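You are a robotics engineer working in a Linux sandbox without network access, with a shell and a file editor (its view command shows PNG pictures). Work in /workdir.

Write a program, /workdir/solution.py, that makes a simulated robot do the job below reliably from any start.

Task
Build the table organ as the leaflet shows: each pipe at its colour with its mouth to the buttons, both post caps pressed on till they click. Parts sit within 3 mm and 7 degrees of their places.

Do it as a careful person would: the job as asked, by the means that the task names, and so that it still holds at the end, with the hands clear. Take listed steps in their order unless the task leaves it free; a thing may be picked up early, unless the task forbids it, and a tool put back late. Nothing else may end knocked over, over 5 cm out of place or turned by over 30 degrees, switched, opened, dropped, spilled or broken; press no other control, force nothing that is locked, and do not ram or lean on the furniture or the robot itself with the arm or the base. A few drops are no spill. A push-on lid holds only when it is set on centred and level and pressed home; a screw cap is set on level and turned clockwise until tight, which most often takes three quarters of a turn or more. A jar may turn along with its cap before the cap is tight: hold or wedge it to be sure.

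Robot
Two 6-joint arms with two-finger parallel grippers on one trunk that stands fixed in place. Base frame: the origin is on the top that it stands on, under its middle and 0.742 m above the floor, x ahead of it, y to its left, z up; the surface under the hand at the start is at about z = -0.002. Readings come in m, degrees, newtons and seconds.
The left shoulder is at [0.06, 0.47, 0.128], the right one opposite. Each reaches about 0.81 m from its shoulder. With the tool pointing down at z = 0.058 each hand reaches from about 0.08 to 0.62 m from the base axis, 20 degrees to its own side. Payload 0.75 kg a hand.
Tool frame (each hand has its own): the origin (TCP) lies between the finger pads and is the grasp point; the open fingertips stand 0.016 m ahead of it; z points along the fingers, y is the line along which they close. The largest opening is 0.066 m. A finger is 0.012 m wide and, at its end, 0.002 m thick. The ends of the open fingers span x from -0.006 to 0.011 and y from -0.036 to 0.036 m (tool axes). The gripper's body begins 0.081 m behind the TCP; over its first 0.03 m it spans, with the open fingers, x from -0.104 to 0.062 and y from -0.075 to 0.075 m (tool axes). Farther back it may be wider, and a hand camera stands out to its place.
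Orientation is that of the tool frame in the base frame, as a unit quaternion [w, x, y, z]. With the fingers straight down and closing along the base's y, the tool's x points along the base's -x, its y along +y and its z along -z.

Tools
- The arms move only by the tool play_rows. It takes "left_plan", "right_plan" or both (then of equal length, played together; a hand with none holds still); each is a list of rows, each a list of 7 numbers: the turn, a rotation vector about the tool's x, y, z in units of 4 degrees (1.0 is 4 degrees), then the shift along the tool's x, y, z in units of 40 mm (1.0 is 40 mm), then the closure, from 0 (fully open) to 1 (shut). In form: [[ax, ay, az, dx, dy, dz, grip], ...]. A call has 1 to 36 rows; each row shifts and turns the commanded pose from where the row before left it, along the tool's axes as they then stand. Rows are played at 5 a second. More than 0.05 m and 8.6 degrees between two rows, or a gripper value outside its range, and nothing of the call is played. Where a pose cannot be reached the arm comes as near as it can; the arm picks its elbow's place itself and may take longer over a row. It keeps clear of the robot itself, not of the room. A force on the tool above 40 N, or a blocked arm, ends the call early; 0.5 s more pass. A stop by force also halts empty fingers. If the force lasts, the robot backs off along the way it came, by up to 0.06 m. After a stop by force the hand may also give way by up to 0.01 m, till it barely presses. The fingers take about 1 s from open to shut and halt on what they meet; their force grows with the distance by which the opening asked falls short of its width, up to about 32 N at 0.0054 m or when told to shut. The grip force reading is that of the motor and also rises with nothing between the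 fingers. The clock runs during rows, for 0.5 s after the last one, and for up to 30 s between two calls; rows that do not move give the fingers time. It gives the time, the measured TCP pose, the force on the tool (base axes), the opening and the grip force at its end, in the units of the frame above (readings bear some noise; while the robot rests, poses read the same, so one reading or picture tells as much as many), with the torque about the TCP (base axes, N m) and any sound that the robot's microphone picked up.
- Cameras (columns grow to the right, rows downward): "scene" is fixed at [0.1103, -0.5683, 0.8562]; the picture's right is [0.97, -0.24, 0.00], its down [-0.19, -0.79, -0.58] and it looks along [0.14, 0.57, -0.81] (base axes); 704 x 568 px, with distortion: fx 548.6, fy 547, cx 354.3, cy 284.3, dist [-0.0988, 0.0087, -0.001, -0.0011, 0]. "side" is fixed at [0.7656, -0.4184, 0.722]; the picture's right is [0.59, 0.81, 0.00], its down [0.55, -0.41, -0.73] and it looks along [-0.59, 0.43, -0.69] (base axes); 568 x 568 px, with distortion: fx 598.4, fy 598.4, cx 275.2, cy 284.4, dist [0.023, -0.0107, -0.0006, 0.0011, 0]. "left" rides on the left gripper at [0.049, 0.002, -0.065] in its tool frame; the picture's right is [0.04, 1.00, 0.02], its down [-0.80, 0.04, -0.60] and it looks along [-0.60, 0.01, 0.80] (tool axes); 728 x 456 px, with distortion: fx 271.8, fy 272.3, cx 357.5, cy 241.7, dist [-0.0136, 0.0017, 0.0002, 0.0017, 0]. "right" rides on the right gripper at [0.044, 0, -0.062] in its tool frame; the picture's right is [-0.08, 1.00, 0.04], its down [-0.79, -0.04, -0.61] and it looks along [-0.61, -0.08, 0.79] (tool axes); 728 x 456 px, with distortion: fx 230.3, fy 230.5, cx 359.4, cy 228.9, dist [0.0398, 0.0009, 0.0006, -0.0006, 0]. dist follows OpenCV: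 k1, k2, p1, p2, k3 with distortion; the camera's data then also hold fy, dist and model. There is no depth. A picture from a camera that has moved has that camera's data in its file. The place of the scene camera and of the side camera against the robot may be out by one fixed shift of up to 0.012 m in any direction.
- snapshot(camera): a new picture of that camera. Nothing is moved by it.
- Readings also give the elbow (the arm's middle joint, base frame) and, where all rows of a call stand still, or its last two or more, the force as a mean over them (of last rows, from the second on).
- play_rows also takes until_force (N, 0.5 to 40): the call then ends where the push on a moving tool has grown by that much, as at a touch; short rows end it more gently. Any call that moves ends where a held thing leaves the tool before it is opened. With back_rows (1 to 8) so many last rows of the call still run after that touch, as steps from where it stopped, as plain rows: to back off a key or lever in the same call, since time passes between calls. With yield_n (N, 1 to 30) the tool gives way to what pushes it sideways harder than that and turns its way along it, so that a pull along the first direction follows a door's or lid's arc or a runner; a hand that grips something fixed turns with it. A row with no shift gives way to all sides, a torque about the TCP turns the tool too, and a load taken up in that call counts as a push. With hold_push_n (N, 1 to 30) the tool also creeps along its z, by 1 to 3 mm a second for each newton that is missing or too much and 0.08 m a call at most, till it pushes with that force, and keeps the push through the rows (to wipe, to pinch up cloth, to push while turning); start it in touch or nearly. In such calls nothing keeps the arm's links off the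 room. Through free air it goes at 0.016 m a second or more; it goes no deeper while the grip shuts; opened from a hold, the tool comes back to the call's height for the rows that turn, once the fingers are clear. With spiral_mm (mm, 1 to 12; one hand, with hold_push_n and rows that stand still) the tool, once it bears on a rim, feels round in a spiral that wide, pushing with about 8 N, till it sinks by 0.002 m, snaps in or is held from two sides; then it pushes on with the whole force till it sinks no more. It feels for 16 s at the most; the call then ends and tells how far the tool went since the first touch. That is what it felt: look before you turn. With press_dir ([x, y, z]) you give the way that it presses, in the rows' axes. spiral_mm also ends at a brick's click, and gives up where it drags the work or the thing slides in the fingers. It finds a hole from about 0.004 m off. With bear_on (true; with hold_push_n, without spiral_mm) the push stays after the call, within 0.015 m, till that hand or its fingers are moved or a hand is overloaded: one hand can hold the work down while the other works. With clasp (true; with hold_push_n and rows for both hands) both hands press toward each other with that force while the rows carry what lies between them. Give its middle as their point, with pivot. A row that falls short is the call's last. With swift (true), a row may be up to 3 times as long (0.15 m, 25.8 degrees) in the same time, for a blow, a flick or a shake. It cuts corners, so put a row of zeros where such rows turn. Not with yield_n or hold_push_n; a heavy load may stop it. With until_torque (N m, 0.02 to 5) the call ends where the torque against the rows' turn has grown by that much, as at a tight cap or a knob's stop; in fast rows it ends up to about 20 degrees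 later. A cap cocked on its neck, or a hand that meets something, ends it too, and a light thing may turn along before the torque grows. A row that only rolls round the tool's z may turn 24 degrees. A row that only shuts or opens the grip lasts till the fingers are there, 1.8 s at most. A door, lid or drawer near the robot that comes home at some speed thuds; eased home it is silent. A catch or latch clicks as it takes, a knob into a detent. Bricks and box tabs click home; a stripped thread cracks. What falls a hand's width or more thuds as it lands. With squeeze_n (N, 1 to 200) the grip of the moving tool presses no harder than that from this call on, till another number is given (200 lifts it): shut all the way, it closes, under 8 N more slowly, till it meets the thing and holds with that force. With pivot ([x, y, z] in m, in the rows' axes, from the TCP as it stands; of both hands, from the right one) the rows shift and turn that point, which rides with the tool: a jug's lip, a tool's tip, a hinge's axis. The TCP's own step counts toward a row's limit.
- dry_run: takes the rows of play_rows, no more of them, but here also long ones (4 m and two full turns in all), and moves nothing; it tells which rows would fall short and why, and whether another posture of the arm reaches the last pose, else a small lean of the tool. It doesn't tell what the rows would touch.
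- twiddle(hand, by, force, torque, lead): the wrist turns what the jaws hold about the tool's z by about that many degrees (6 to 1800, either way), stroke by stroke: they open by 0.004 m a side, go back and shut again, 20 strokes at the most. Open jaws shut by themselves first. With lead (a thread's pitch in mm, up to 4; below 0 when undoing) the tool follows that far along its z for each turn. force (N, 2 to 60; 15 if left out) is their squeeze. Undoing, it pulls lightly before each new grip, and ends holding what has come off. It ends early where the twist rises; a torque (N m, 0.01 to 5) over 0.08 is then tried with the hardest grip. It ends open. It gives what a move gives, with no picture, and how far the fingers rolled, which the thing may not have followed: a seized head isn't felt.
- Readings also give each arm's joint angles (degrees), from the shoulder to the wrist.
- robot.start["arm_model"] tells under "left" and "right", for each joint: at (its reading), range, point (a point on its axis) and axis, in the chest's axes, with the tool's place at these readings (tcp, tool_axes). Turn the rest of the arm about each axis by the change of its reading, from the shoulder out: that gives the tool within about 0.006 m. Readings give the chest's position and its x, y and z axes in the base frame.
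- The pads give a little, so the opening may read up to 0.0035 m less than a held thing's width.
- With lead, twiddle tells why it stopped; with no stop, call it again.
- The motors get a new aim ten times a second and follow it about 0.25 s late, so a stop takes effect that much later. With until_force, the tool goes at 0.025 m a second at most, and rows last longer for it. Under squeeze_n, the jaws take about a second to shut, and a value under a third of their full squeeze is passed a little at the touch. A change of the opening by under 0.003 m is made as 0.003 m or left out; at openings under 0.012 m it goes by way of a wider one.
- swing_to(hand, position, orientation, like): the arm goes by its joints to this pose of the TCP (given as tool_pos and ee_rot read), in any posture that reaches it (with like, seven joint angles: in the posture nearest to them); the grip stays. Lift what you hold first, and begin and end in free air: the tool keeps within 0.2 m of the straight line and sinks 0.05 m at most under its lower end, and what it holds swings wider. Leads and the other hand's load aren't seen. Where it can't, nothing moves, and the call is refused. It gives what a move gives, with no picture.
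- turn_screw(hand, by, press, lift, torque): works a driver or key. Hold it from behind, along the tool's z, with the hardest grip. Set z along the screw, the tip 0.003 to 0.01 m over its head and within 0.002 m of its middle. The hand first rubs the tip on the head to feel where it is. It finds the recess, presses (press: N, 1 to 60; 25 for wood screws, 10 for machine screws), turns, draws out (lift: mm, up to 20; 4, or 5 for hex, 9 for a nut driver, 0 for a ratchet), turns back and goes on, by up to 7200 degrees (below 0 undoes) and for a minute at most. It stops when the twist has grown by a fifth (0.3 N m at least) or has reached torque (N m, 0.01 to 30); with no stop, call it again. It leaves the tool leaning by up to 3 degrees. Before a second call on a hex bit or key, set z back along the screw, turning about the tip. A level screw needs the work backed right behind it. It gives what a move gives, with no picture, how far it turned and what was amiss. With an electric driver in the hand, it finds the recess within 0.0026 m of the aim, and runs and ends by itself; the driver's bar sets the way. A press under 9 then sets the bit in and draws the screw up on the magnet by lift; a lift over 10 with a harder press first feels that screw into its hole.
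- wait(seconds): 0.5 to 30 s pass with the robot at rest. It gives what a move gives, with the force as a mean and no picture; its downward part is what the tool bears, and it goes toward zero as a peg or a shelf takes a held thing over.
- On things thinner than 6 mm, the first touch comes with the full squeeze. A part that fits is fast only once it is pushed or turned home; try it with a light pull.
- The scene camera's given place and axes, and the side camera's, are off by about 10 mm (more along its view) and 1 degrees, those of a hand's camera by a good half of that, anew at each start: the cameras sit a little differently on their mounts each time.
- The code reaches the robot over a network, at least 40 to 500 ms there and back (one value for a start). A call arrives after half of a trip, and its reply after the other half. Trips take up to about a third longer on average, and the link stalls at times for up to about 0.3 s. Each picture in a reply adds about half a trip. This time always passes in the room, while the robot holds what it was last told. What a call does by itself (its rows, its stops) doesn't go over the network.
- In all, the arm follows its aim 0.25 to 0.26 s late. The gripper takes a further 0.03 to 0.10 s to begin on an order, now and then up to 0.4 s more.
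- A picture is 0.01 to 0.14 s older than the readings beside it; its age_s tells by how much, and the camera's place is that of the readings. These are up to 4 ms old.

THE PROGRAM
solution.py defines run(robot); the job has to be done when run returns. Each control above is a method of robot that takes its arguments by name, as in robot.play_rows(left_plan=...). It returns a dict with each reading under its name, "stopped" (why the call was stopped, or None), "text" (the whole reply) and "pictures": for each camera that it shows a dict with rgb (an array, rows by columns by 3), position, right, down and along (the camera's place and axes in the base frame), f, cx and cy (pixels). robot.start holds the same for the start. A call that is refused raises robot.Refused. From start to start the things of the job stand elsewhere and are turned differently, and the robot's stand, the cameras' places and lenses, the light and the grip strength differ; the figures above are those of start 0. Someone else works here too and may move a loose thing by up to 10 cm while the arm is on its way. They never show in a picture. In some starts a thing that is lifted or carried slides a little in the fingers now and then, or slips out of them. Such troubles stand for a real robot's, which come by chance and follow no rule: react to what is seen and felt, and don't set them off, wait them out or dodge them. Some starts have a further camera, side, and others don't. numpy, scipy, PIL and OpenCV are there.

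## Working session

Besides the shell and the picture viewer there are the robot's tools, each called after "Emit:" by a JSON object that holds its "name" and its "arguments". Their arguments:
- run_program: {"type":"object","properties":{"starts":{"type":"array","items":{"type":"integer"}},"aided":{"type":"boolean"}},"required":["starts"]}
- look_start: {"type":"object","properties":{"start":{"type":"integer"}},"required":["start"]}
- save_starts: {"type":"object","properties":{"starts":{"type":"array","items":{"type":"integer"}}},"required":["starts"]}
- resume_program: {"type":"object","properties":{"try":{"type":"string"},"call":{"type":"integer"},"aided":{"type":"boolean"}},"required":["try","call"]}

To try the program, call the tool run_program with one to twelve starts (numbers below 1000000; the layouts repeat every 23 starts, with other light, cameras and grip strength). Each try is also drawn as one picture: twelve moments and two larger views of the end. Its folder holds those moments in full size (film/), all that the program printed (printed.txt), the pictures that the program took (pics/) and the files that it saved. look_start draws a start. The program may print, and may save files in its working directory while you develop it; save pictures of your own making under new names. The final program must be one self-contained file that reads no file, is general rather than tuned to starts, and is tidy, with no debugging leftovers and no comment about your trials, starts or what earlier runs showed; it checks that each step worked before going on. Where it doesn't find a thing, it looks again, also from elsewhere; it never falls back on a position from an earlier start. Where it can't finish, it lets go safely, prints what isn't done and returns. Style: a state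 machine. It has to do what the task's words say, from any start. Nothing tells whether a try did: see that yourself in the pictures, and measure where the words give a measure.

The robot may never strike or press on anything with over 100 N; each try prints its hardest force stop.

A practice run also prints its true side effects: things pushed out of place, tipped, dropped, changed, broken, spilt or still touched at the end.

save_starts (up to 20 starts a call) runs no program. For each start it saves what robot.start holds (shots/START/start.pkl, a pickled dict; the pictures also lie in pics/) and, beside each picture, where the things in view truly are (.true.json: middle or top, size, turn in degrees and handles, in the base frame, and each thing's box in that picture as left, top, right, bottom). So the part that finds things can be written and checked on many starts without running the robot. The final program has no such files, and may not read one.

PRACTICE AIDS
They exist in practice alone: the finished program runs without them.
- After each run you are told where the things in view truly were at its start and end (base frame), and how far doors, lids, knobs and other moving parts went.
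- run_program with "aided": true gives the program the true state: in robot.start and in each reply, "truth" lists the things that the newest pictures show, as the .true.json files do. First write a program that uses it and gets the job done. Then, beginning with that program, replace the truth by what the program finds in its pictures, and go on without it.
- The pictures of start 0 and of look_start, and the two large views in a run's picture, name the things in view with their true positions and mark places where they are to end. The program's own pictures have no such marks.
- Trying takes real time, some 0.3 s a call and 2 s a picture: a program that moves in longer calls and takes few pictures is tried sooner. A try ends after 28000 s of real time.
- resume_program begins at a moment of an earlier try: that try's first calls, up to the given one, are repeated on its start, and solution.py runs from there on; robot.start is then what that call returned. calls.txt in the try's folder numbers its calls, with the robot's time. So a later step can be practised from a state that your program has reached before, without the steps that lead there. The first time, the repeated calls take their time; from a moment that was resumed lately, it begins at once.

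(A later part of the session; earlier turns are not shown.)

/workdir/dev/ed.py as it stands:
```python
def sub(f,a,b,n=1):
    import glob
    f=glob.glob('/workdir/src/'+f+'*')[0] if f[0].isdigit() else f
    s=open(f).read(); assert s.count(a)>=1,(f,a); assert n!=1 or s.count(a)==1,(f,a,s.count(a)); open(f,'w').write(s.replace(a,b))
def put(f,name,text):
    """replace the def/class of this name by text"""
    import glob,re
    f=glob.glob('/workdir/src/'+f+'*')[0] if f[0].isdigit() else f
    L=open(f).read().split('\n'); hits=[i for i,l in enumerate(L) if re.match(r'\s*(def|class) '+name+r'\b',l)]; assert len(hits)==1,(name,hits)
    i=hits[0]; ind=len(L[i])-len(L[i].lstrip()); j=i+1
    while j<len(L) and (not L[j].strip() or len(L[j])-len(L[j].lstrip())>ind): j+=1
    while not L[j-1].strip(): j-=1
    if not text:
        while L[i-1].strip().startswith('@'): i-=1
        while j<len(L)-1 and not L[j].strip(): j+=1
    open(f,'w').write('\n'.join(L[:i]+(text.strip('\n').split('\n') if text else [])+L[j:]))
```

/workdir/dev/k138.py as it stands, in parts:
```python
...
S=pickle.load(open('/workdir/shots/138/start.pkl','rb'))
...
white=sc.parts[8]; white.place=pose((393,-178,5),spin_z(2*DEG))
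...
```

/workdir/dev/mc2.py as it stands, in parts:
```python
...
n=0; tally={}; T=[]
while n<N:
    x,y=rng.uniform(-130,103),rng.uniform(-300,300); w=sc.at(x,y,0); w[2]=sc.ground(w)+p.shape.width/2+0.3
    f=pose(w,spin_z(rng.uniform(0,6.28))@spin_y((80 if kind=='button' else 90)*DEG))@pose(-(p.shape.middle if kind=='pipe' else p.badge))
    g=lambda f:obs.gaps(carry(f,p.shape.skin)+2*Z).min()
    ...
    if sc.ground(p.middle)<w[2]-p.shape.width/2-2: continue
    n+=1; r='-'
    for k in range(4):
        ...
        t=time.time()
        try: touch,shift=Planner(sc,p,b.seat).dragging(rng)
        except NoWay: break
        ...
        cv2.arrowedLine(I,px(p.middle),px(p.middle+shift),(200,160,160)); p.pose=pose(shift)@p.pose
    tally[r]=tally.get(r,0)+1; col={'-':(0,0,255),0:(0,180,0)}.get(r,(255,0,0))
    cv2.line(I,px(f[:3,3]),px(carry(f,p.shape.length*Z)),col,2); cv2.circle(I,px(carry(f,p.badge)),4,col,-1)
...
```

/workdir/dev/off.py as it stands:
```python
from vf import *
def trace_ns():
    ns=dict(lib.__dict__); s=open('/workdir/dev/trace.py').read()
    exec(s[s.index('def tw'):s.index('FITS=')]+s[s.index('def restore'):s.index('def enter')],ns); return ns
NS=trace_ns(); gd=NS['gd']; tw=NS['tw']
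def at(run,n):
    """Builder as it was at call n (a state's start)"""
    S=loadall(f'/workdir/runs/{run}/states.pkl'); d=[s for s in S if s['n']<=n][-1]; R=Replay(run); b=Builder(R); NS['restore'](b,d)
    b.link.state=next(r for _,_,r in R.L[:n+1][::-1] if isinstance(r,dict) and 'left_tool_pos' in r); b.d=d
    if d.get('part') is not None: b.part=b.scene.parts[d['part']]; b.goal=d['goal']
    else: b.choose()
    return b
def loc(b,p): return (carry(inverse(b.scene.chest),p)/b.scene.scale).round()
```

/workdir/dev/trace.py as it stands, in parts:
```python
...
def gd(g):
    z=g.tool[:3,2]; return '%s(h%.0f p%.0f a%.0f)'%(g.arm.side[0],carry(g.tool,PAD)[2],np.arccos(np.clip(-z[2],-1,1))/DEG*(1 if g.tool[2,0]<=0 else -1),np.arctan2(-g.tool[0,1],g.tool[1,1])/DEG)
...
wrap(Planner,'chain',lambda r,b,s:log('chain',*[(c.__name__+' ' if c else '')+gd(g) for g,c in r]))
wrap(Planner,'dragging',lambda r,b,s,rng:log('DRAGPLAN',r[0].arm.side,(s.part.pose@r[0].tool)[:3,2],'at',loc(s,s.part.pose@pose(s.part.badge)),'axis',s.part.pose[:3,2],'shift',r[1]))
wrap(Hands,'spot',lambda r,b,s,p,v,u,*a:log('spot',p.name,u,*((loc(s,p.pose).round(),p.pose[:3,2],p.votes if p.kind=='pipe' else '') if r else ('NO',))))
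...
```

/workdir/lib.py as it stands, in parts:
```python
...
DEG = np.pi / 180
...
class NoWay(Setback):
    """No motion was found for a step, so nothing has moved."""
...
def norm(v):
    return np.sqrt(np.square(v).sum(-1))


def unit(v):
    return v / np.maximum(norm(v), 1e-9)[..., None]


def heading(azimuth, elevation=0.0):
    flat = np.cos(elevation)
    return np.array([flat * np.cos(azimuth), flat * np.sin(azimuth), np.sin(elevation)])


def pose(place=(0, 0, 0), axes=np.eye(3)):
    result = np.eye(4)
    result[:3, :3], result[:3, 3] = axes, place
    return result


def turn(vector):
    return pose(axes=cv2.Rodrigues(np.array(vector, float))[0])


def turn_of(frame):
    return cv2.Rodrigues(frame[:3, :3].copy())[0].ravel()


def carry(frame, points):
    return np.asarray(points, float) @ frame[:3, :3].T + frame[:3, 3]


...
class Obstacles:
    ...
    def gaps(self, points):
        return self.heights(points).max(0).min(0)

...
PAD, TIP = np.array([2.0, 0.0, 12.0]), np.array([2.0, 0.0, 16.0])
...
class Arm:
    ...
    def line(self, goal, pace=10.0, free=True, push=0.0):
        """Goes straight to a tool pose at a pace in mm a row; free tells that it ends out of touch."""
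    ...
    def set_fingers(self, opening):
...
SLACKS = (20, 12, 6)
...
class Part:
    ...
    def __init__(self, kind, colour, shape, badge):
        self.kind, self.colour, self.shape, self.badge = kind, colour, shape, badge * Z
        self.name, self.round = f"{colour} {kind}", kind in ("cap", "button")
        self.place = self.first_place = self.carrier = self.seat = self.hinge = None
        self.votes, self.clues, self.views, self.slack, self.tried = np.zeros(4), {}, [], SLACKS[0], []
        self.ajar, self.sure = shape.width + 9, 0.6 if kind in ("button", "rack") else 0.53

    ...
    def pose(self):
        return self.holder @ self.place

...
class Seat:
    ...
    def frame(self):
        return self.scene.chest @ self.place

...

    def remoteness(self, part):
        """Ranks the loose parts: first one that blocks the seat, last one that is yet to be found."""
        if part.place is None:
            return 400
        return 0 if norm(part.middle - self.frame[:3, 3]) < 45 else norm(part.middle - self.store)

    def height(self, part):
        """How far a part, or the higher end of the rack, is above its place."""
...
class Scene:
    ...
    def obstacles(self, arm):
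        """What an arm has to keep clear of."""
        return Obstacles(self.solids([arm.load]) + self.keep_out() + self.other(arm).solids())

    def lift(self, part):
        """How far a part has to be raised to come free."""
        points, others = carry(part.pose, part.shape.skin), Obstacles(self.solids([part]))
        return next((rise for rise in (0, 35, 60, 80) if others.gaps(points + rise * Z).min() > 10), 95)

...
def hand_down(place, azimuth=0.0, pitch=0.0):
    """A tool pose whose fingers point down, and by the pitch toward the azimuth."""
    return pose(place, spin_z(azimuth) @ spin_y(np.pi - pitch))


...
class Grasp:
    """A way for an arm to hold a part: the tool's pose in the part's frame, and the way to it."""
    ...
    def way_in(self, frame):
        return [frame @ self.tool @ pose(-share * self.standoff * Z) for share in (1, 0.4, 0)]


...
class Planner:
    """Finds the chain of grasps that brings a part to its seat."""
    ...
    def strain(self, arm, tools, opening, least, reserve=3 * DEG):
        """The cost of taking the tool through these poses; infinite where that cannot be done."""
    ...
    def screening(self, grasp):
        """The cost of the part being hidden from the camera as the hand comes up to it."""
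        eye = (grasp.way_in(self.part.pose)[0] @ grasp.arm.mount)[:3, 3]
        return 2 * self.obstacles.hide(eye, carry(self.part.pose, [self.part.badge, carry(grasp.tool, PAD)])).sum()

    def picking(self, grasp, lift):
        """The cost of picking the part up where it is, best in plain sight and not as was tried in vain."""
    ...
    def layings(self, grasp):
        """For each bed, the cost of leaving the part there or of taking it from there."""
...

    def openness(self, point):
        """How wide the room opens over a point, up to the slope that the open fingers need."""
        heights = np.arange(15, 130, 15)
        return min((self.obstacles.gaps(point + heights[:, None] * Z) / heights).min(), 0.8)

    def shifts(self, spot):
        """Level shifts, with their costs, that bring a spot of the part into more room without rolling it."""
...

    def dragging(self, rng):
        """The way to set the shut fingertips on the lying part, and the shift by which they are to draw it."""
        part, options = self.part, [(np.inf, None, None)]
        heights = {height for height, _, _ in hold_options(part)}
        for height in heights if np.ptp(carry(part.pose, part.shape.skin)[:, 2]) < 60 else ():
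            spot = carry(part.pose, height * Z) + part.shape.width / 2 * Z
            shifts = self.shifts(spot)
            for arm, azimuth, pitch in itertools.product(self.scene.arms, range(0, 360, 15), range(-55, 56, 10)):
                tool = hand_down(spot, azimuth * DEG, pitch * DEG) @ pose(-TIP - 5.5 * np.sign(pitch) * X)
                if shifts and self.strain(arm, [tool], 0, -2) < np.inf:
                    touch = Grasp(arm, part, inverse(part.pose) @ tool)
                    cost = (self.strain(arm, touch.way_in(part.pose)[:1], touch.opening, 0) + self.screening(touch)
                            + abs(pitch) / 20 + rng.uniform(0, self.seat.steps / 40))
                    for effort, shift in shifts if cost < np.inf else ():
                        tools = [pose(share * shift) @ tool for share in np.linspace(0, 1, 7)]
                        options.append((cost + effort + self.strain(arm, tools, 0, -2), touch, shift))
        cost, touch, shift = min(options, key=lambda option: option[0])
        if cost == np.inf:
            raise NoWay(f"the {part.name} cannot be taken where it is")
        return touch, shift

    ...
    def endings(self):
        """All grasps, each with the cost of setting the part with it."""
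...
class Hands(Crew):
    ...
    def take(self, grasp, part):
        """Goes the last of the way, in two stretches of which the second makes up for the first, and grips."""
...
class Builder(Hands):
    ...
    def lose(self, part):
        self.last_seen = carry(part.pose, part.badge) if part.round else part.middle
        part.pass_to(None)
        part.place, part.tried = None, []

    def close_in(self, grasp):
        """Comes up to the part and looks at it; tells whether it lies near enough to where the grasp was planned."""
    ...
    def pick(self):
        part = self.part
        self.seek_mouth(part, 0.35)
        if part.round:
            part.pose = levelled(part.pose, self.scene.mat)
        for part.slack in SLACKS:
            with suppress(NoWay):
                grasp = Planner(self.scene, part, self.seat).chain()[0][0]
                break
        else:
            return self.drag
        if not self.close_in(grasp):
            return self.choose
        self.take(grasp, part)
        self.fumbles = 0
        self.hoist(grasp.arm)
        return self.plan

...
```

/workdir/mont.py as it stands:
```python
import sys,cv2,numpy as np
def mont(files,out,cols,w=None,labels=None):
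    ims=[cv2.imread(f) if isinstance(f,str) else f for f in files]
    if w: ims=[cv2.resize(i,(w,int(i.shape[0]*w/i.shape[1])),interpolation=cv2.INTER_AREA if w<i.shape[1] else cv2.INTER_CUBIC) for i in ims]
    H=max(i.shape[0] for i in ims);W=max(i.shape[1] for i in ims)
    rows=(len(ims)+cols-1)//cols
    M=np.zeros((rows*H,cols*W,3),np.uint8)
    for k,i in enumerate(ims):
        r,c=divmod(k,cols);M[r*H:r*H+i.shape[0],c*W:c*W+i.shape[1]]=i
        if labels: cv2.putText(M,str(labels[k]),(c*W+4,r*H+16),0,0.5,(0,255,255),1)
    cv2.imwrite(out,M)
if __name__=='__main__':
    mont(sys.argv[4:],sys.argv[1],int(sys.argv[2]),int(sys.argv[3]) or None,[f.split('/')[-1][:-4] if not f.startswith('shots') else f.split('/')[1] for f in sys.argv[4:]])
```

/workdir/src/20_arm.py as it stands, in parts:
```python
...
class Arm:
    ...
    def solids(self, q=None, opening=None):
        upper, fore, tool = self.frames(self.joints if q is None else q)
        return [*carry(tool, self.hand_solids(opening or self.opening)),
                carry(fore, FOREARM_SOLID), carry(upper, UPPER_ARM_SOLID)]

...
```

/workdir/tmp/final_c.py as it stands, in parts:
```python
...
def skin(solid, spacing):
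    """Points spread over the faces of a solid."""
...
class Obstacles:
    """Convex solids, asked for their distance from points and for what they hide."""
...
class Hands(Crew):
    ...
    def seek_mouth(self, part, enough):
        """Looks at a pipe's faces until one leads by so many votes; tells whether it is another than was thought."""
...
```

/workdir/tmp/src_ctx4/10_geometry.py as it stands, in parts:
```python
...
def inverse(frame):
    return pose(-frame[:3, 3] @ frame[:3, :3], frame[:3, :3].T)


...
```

View /workdir/tmp/m.png

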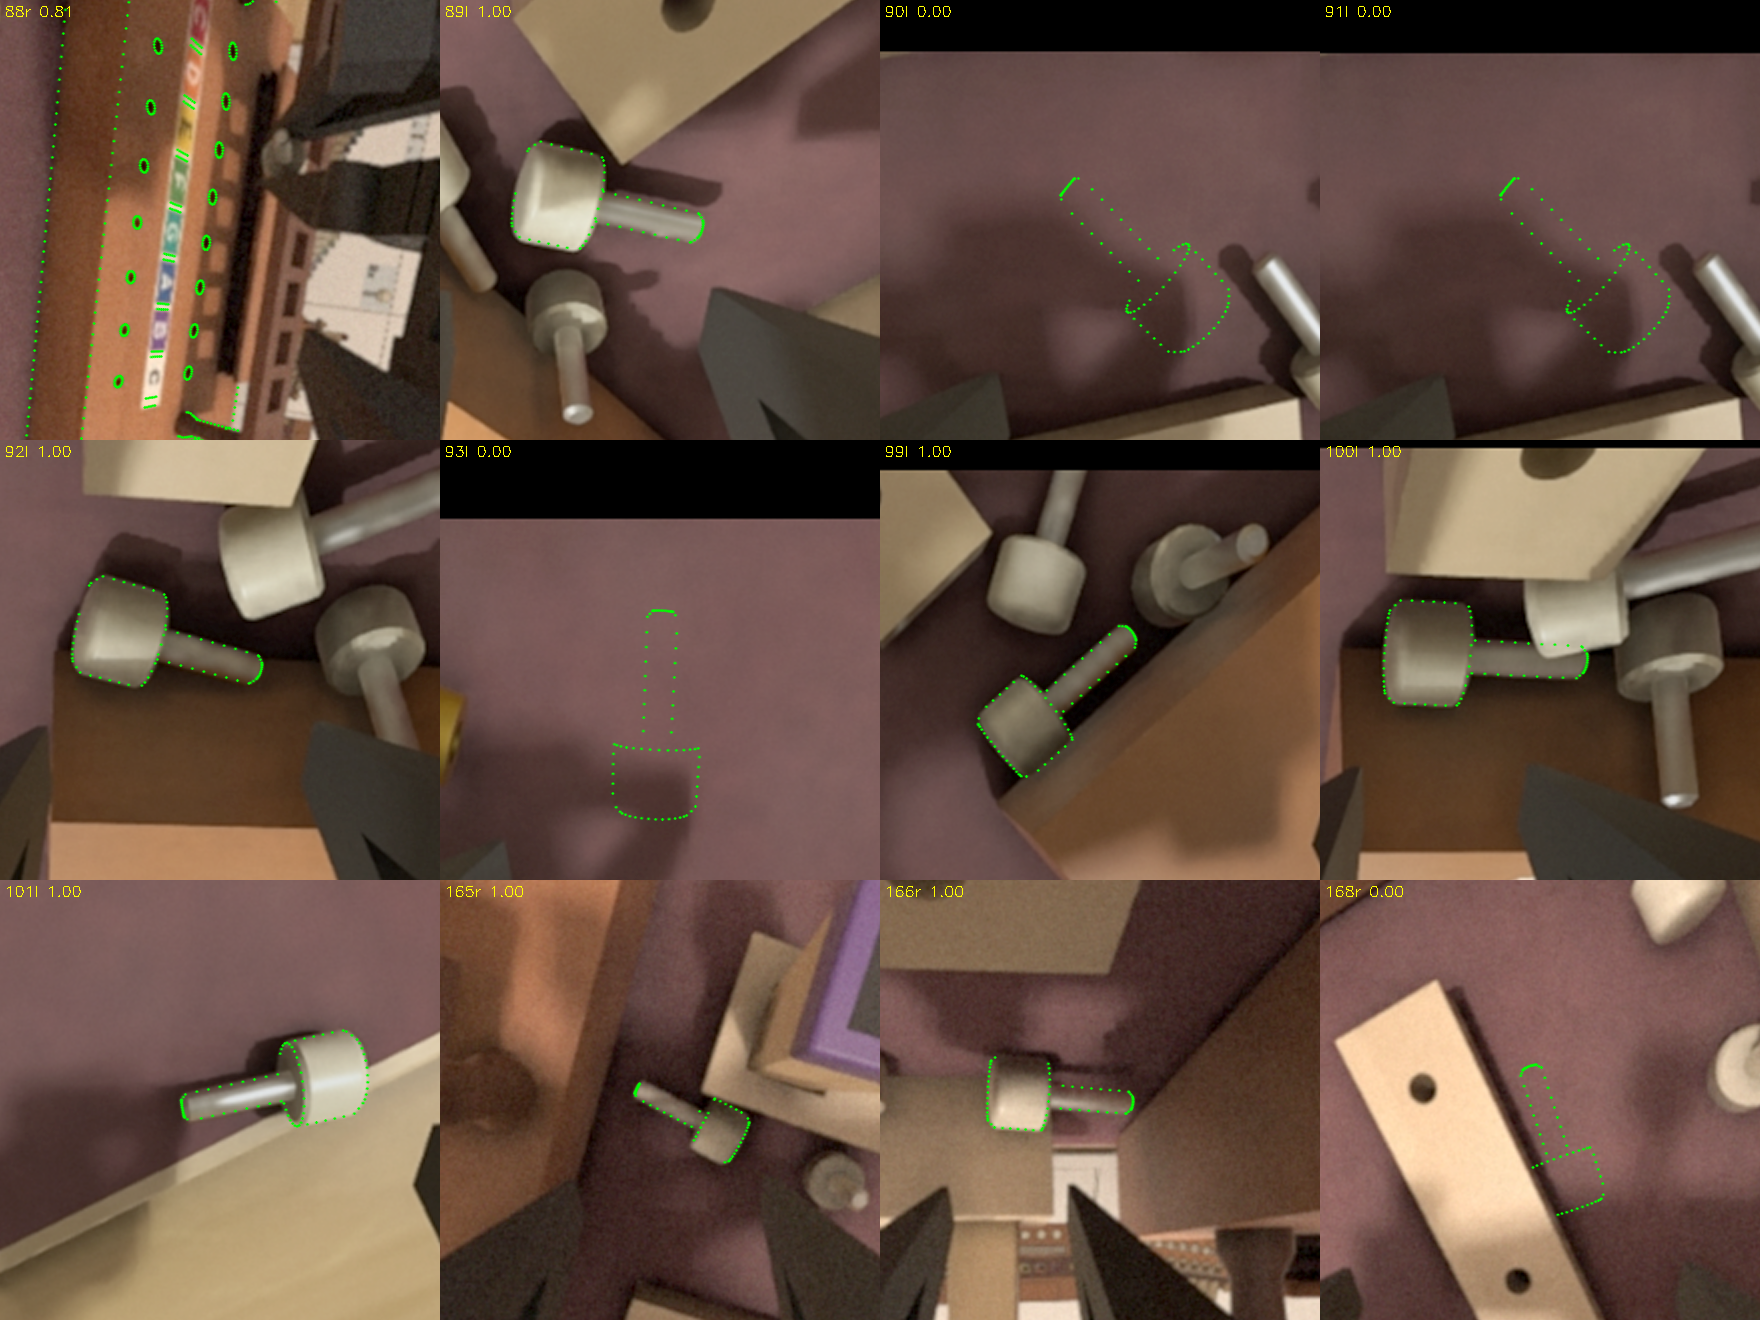

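```bash
cd /workdir; cat > dev/d6.py <<'E'
from off import *
import sys
b=at(sys.argv[1],int(sys.argv[2])); sc=b.scene; p=b.part
print(b.seat.name,[ (loc(b,carry(q.pose,q.badge)),q.pose[:3,2].round(1),q.seat and q.seat.name) for q in sc.parts if q.round and q.place is not None])
print(loc(b,carry(p.pose,p.badge)),p.pose[:3,2],carry(p.pose,p.badge))
for p.slack in SLACKS:
    pl=Planner(sc,p,b.seat); E=pl.endings(); lift=sc.lift(p)
    P=[g for g in E if pl.picking(g,lift)<np.inf]
    print(p.slack,'endings',sorted({gd(g).split(' a')[0] for g in E if E[g]<np.inf}),'picks',[gd(g) for g in P],'beds',len(pl.beds))
    print('  layable',[(gd(g),np.isfinite(pl.layings(g)).sum()) for g in P][:10])
E
./py dev/d6.py 039_start129 403; for n in 221 546 643 1000; do ./py dev/d6.py 039_start133 $n | head -2 | tail -1; done;  ./py dev/d6.py 039_start129 867 | head -2 | tail -1
```

```text
button 3 [(array([-135.,  269.,  -38.]), array([0.6, 0.8, 0.1]), None), (array([-199., -293.,  -29.]), array([0.1, 1. , 0.1]), None), (array([-204.,  123.,  -37.]), array([-0.3, -0.9,  0.1]), None), (array([-32., 162., -38.]), array([ 0., -0., -1.]), None), (array([   3., -222.,  -14.]), array([-0.,  0.,  1.]), None), (array([ -52., -277.,  -11.]), array([0., 0., 1.]), None), (array([   7., -281.,  -16.]), array([-0.,  0.,  1.]), None), (array([ -64., -447.,  -25.]), array([-0.,  0.,  1.]), None)]
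[-32. 162. -38.] [ 0.   -0.03 -1.  ] [383.17 147.05  11.95]
20 endings ['l(h30 p-15', 'l(h30 p-30', 'l(h30 p-45', 'l(h30 p0', 'l(h30 p15', 'l(h30 p30', 'l(h30 p45', 'l(h30 p60', 'l(h30 p75', 'r(h30 p-15', 'r(h30 p-30', 'r(h30 p-45', 'r(h30 p15', 'r(h30 p30', 'r(h30 p45', 'r(h30 p60', 'r(h30 p75'] picks [] beds 288
  layable []
12 endings ['l(h30 p-15', 'l(h30 p-30', 'l(h30 p-45', 'l(h30 p0', 'l(h30 p15', 'l(h30 p30', 'l(h30 p45', 'l(h30 p60', 'l(h30 p75', 'r(h30 p-15', 'r(h30 p-30', 'r(h30 p-45', 'r(h30 p15', 'r(h30 p30', 'r(h30 p45', 'r(h30 p60', 'r(h30 p75'] picks [] beds 288
  layable []
6 endings ['l(h30 p-15', 'l(h30 p-30', 'l(h30 p-45', 'l(h30 p0', 'l(h30 p15', 'l(h30 p30', 'l(h30 p45', 'l(h30 p60', 'l(h30 p75', 'r(h30 p-15', 'r(h30 p-30', 'r(h30 p-45', 'r(h30 p15', 'r(h30 p30', 'r(h30 p45', 'r(h30 p60', 'r(h30 p75'] picks [] beds 288
  layable []
[-44. 213. -37.] [ 0.36 -0.93  0.02] [341.27 174.19   8.07]
[-44. 215. -39.] [ 0.36 -0.93  0.02] [341.04 174.     6.72]
[-69.  12.  18.] [ 0.02 -0.09  1.  ] [324.62 -15.5   59.52]
[-42. 217. -37.] [ 0.37 -0.93  0.01] [340.66 174.22   8.2 ]
[  50. -192.    3.] [ 1.   -0.01 -0.03] [ 429.34 -199.11   50.76]
```

```bash
cd /workdir; cp tmp/src_c/20_arm.py src/20_arm.py; ./py - <<'E'
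from ed import *
put('75','shifts','''
    def clearing(self, way):
        """The cost of pushing the part along a way into more room, and how far it is best pushed."""
        badge, ground, options = carry(self.part.pose, self.part.badge), self.scene.ground, [(np.inf, 0)]
        for distance in range(10, 170, 10):
            end = badge + distance * way
            if self.obstacles.gaps(np.array([end + 3 * Z]))[0] < 4 or ground(end + 40 * way) < ground(badge):
                break
            gain = self.openness(end) - self.openness(badge)
            if gain > 0.1:
                options.append((distance / 40 - 12 * gain, distance))
        return min(options)
''')
put('75','openness','''
    def openness(self, point):
        """How wide the room opens over a point, up to the slope that the open fingers need."""
        heights = np.arange(20, 130, 15)
        return min((self.obstacles.gaps(point + heights[:, None] * Z) / heights).min(), 0.65)
''')
put('75','dragging','''
    def sweeping(self, rng):
        """The way to set the shut fingertips behind a small part, and the stroke that pushes it into more room."""
        part, scene, options = self.part, self.scene, [(np.inf, None, None)]
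        corners, badge = carry(part.pose, part.shape.corners), carry(part.pose, part.badge)
        foot = np.r_[badge[:2], max(corners[:, 2].min(), scene.ground(badge)) + 5]
        for azimuth in turn_of(scene.chest)[2] + np.arange(0, 360, 15) * DEG if part.round else ():
            way = heading(azimuth)
            (effort, distance), run_up = self.clearing(way), ((badge - corners) @ way).max() + 8
            stances = itertools.product(scene.arms, (-90, 90), range(-50, 51, 10), (-20, 0, 20))
            for arm, side, pitch, lean in stances if effort < np.inf else ():
                tool = hand_down(foot, azimuth + side * DEG, pitch * DEG) @ turn(lean * DEG * X) @ pose(-TIP)
                tools = [pose(step * way) @ tool for step in np.linspace(-run_up, distance - 12, 8)]
                cost = effort + self.strain(arm, tools, 0, -1.5) + (abs(pitch) + abs(lean)) / 25
                if cost < np.inf:
                    touch = Grasp(arm, part, inverse(part.pose) @ tools[0])
                    cost += self.strain(arm, touch.way_in(part.pose)[:1], touch.opening, 0) + self.screening(touch)
                    options.append((cost + rng.uniform(0, part.refusals), touch, pose((tools[-1] - tools[0])[:3, 3])))
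        cost, touch, stroke = min(options, key=lambda option: option[0])
        if cost == np.inf:
            raise NoWay(f"the {part.name} cannot be taken where it is")
        return touch, stroke
''')
put('90','drag','''
    def sweep(self):
        """Pushes a small part out of a place that is too tight for the open fingers; it then has to be found anew."""
        part = self.part
        part.refusals += 1
        self.seat.steps += 8
        touch, stroke = Planner(self.scene, part, self.seat).sweeping(self.rng)
        above, near, behind = touch.way_in(part.pose)
        if self.close_in(touch):
            touch.arm.set_fingers(0)
            part.pose = stroke @ part.pose
            self.lose(part)
            for tool in (near, behind, stroke @ behind, stroke @ above):
                touch.arm.line(tool, 3, free=False)
            return self.find
        return self.choose
''')
sub('90','return self.drag','return self.sweep')
sub('30','''        self.ajar, self.sure =''','''        self.refusals = 0
        self.ajar, self.sure =''')
put('30','remoteness','''
    def remoteness(self, part):
        """Ranks the loose parts: first one that blocks the seat, last one not yet found or found hard to take."""
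        if part.place is not None and norm(part.middle - self.frame[:3, 3]) < 45:
            return 0
        return 150 * part.refusals + (400 if part.place is None else norm(part.middle - self.store))
''')
sub('/workdir/dev/mc2.py','try: touch,shift=Planner(sc,p,b.seat).dragging(rng)','try: touch,stroke=Planner(sc,p,b.seat).sweeping(rng); shift=(carry(stroke@p.pose@touch.tool,TIP)+12*unit(stroke[:3,3])-carry(p.pose,p.badge))*(1,1,0)')
sub('/workdir/dev/mc2.py','rng.uniform(-130,103)','rng.uniform(-115,30)')
sub('/workdir/dev/mc2.py',"(80 if kind=='button' else 90)","(rng.choice([90,90,180]) if kind=='button' else 90)")
sub('/workdir/dev/trace.py',"'drag',","'sweep',")
sub('/workdir/dev/trace.py',"'dragging'","'sweeping'")
sub('/workdir/dev/trace.py',"'shift',r[1])","'shift',r[1][:3,3])")
E
python3 build.py; cp tmp/final_c.py solution.py; awk 'length>120' lib.py
(timeout 550 ./py dev/mc2.py button 130 1 & (timeout 250 ./py dev/mc2.py cap 70 1; timeout 280 ./py dev/mc2.py button 70 2) & wait); python3 mont.py tmp/m.png 3 400 tmp/mc_button1.png tmp/mc_button2.png tmp/mc_cap1.png
```

```text
2548 lines
```

View /workdir/tmp/m.png

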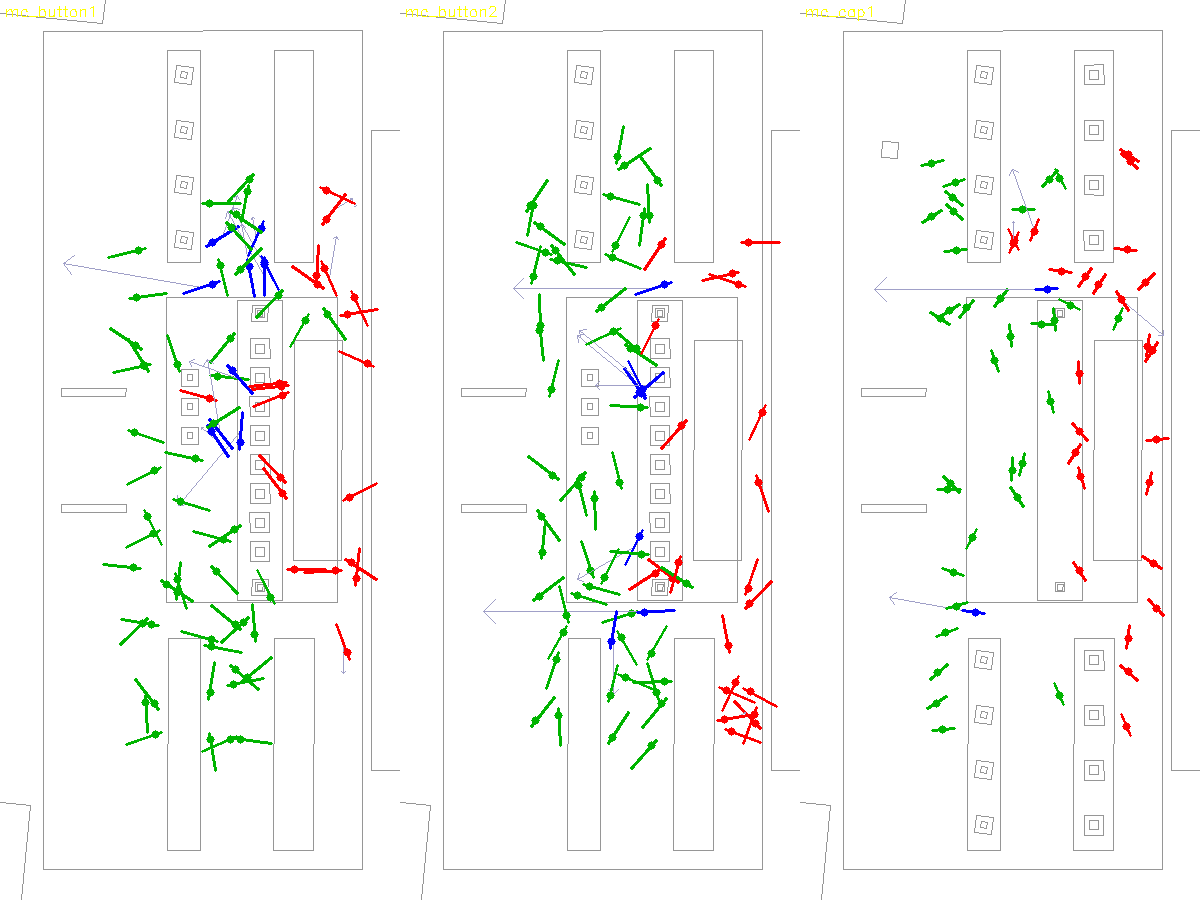

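```bash
cd /workdir; rm tmp/mc_*.png; ./py - <<'E'
from ed import *
sub('/workdir/dev/mc2.py','while n<N:','t00=time.time()\nwhile n<N and time.time()-t00<float(sys.argv[4]):')
sub('/workdir/dev/mc2.py',"    n+=1; r='-'","    n+=1; r='-'; t0=time.time()")
sub('/workdir/dev/mc2.py',"    tally[r]=","    if r!=0 or time.time()-t0>6: print(loc(carry(f,p.badge)).round(),f[:3,2],r,round(time.time()-t0,1),np.round(T[-1:],1),flush=True)\n    tally[r]=")
E
(timeout 200 ./py dev/mc2.py button 130 1 100 > tmp/o1 & timeout 200 ./py dev/mc2.py cap 70 1 100 > tmp/o2 & wait); cat tmp/o1 tmp/o2; uptime; ps aux --sort=-%cpu | head -4 | cut -c1-150
```

```text
[-41. 270. -35.] [ 0.  0. -1.] 0 6.4 []
[  3. 217. -35.] [ 0.7 -0.7  0. ] - 8.4 [3.5]
[  7. 186. -35.] [ 0.8 -0.7  0. ] - 7.4 [2.5]
button white button {0: 22, '-': 2} time 3.5
[-41. 270. -35.] [0.6 0.8 0. ] - 4.1 [0.]
[  23. -113.    9.] [-0.9  0.5  0. ] - 7.9 [3.2]
[  5. -54.   9.] [-1.  -0.3  0. ] - 10.1 [5.3]
[ -45. -220.  -35.] [-0.8  0.6  0. ] - 4.5 [0.]
[ 24. 135.   9.] [-1.  -0.3  0. ] 0 6.4 [0.]
[ -40. -230.  -35.] [-0.7 -0.7  0. ] - 4.7 [0.]
[-2. 68.  9.] [ 0.9 -0.5  0. ] - 9.6 [5.1]
[-107.   86.  -35.] [ 0.6 -0.8  0. ] 0 6.4 [5.1]
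[  -1. -185.  -35.] [ 0.3 -0.9  0. ] - 7.2 [2.4]
[-11. 201. -35.] [-0.2  1.   0. ] - 7.5 [2.5]
[ 15. -46.   9.] [-0.8 -0.5  0. ] - 8.7 [3.6]
cap brass cap {'-': 9, 0: 13} time 5.3
 06:38:12 up  9:12,  0 users,  load average: 1.88, 1.74, 1.14
USER       PID %CPU %MEM    VSZ   RSS TTY      STAT START   TIME COMMAND
root         1  0.3  0.3  65152 13108 ?        S<Ll Jan05   2:02 /process_api --firecracker-init --addr 0.0.0.0:2024 --max-ws-buffer-size 32768 --bloc
root      4826  0.2  0.0      0     0 ?        I    05:24   0:13 [kdamond.0]
```

```bash
cd /workdir; ./py - <<'E'
from ed import *
sub('/workdir/dev/mc2.py','x,y=rng.uniform(-115,30),rng.uniform(-300,300)','x,y=(rng.uniform(-100,30),rng.uniform(155,200)*rng.choice([-1,1])) if seed%2 else (rng.uniform(-62,-10),rng.uniform(-130,130))')
E
(timeout 560 ./py dev/mc2.py button 130 1 400 > tmp/o1 & timeout 560 ./py dev/mc2.py button 130 2 400 > tmp/o2 & wait); cat tmp/o1 | cut -c1-60; tail -1 tmp/o2;  python3 mont.py tmp/m.png 2 500 tmp/mc_button1.png tmp/mc_button2.png
```

```text
[ -59. -174.  -35.] [-0.  0. -1.] 0 9.6 []
[-28. 163. -35.] [-0. -0. -1.] - 9.1 [4.7]
[  -2. -168.  -35.] [ 1.  -0.1  0. ] - 7.7 [3.]
[  8. 180. -35.] [ 0. -1.  0.] - 7.2 [2.3]
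[ -79. -177.  -35.] [ 0. -0. -1.] 1 32.8 [1.9]
[ -97. -183.  -35.] [ 0. -0. -1.] 0 10.0 [1.9]
[  11. -182.  -35.] [-0. -0. -1.] - 6.7 [2.1]
[ -18. -172.  -35.] [-0. -0. -1.] 1 19.5 [2.9]
[  29. -166.  -35.] [0.9 0.4 0. ] - 6.7 [1.9]
[ -57. -181.  -35.] [ 0.  0. -1.] 1 44.8 [2.]
[  1. 191. -35.] [-0. -0. -1.] - 7.1 [2.3]
[  20. -177.  -35.] [0.9 0.5 0. ] - 5.8 [1.2]
[ -37. -165.  -35.] [-1. -0.  0.] - 8.9 [3.8]
[  2. 168. -35.] [-0. -0. -1.] - 7.7 [3.1]
[ 11. 165. -35.] [ 0.  0. -1.] - 7.5 [3.]
[ -49. -165.  -35.] [-0.  0. -1.] 0 6.9 [3.]
[ 26. 179. -35.] [-0. -0. -1.] - 5.1 [0.6]
[-60. 173. -35.] [ 0.  0. -1.] - 7.4 [2.7]
[-50. 172. -35.] [1.  0.1 0. ] - 7.7 [3.1]
[ -42. -164.  -35.] [ 0.  0. -1.] 1 39.3 [2.7]
[-18. 171. -35.] [ 0.  0. -1.] - 8.0 [3.2]
[-42. 176. -35.] [0.7 0.7 0. ] - 8.6 [3.4]
[ -21. -194.  -35.] [-0. -0. -1.] 1 20.5 [3.1]
[-30. 175. -35.] [ 0. -0. -1.] - 12.4 [0.]
[ -11. -162.  -35.] [1.  0.1 0. ] - 7.7 [3.7]
button white button {0: 25, '-': 17, 1: 5} time 4.7
button white button {0: 65, '-': 11, 1: 5} time 4.5
```

View /workdir/tmp/m.png

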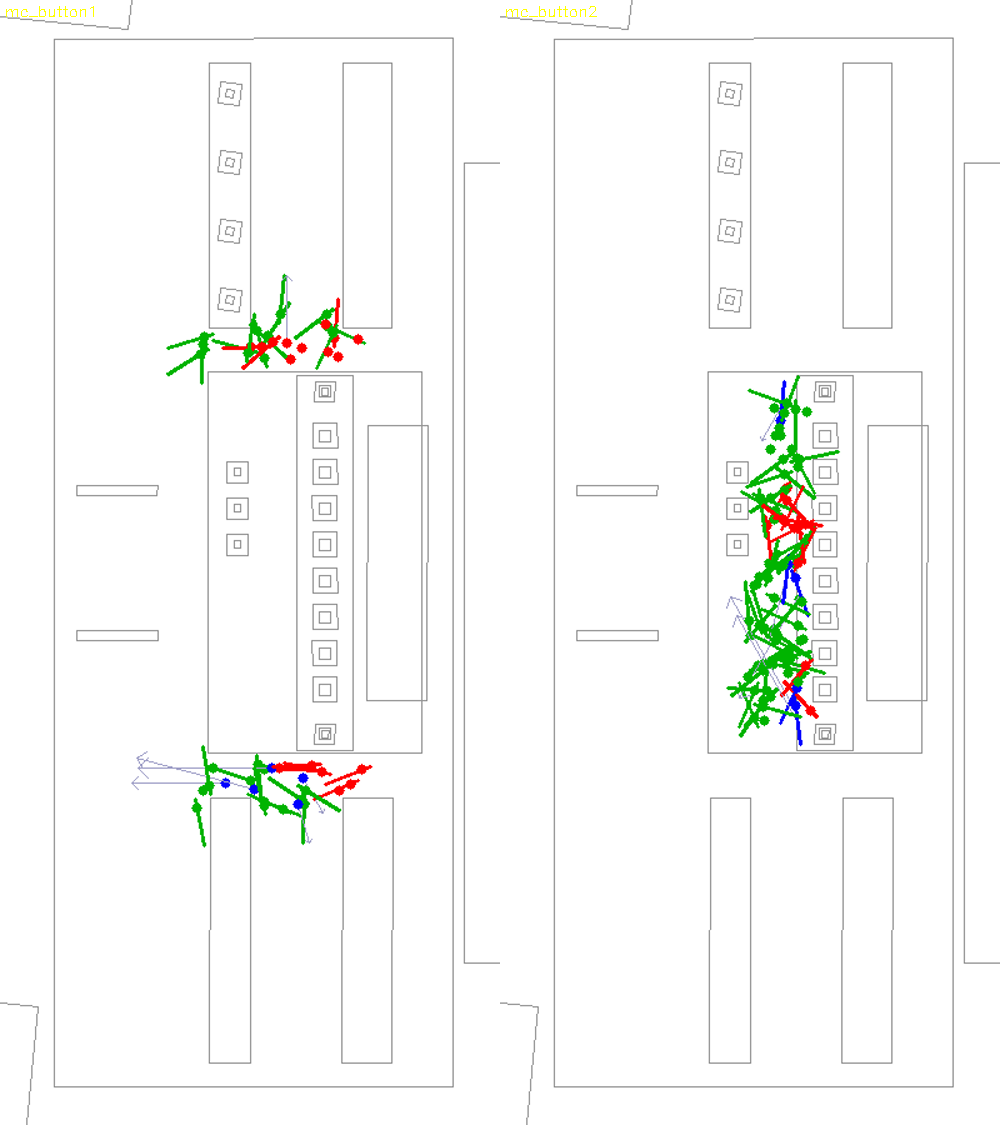

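```bash
cd /workdir; rm -rf tmp/src_sweep; cp -r src tmp/src_sweep; cp tmp/src_c/75_plan.py tmp/src_c/90_job.py tmp/src_c/20_arm.py src/; ./py - <<'E'
from ed import *
sub('90','''            self.seat.steps += 8
''','''            part.refusals += 1
            self.seat.steps += 8
''')
s=open('/workdir/dev/trace.py').read().split('\n'); open('/workdir/dev/trace.py','w').write('\n'.join(l for l in s if 'DRAGPLAN' not in l))
E
python3 build.py; diff solution.py tmp/final_c.py; awk 'length>120' solution.py; python3 tmp/unused.py
cat > tmp/z.py <<'E'
from k138 import *
import time
S['right_opening']=white.ajar/1000
dense=carry(white.pose,np.vstack([skin(s,3) for s in white.shape.solids])); got=[]
def go(a,q): got.append((a,q)); raise NoWay('x')
b.go=go; t=time.time(); b.seek_mouth(white,0.35)
for a,q in got: print(a.side,(q/DEG).round(),[Obstacles(a.solids(q,o)).gaps(dense).min().round(1) for o in (1,white.ajar,45,66)])
print(time.time()-t)
E
./py tmp/z.py
```

```text
2484 lines
642d641
<         self.refusals = 0
756,759c755,758
<         """Ranks the loose parts: first one that blocks the seat, last one not yet found or found hard to take."""
<         if part.place is not None and norm(part.middle - self.frame[:3, 3]) < 45:
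<             return 0
<         return 150 * part.refusals + (400 if part.place is None else norm(part.middle - self.store))
---
>         """Ranks the loose parts: first one that blocks the seat, last one that is yet to be found."""
>         if part.place is None:
>             return 400
>         return 0 if norm(part.middle - self.frame[:3, 3]) < 45 else norm(part.middle - self.store)
1680c1679
<             if all(arm.gap(q, opening, obstacles) > 12 for opening in (WIDEST, arm.opening, 0)):
---
>             if arm.gap(q, WIDEST, obstacles) > 12:
2307d2305
<             part.refusals += 1
unused run 2481
right [ 77.  12. 121. -67.  68.  93.] [np.float32(50.8), np.float32(50.8), np.float32(50.8), np.float32(50.8)]
right [  12.   19.  110.   63.   68. -123.] [np.float32(19.8), np.float32(19.8), np.float32(20.0), np.float32(21.3)]
right [ 23.  23.  81.  29.  84. 163.] [np.float32(27.7), np.float32(27.7), np.float32(27.7), np.float32(27.7)]
right [ 53.  33.  52. -12. 106. 131.] [np.float32(73.6), np.float32(73.6), np.float32(73.6), np.float32(73.6)]
0.29845452308654785
```

```bash
cd /workdir; cp solution.py tmp/final_d.py; rm -rf tmp/src_d; cp -r src tmp/src_d; md5sum solution.py
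```

```text
abfce3653de6ec3e7186ecc1ca6db5b3  solution.py
```

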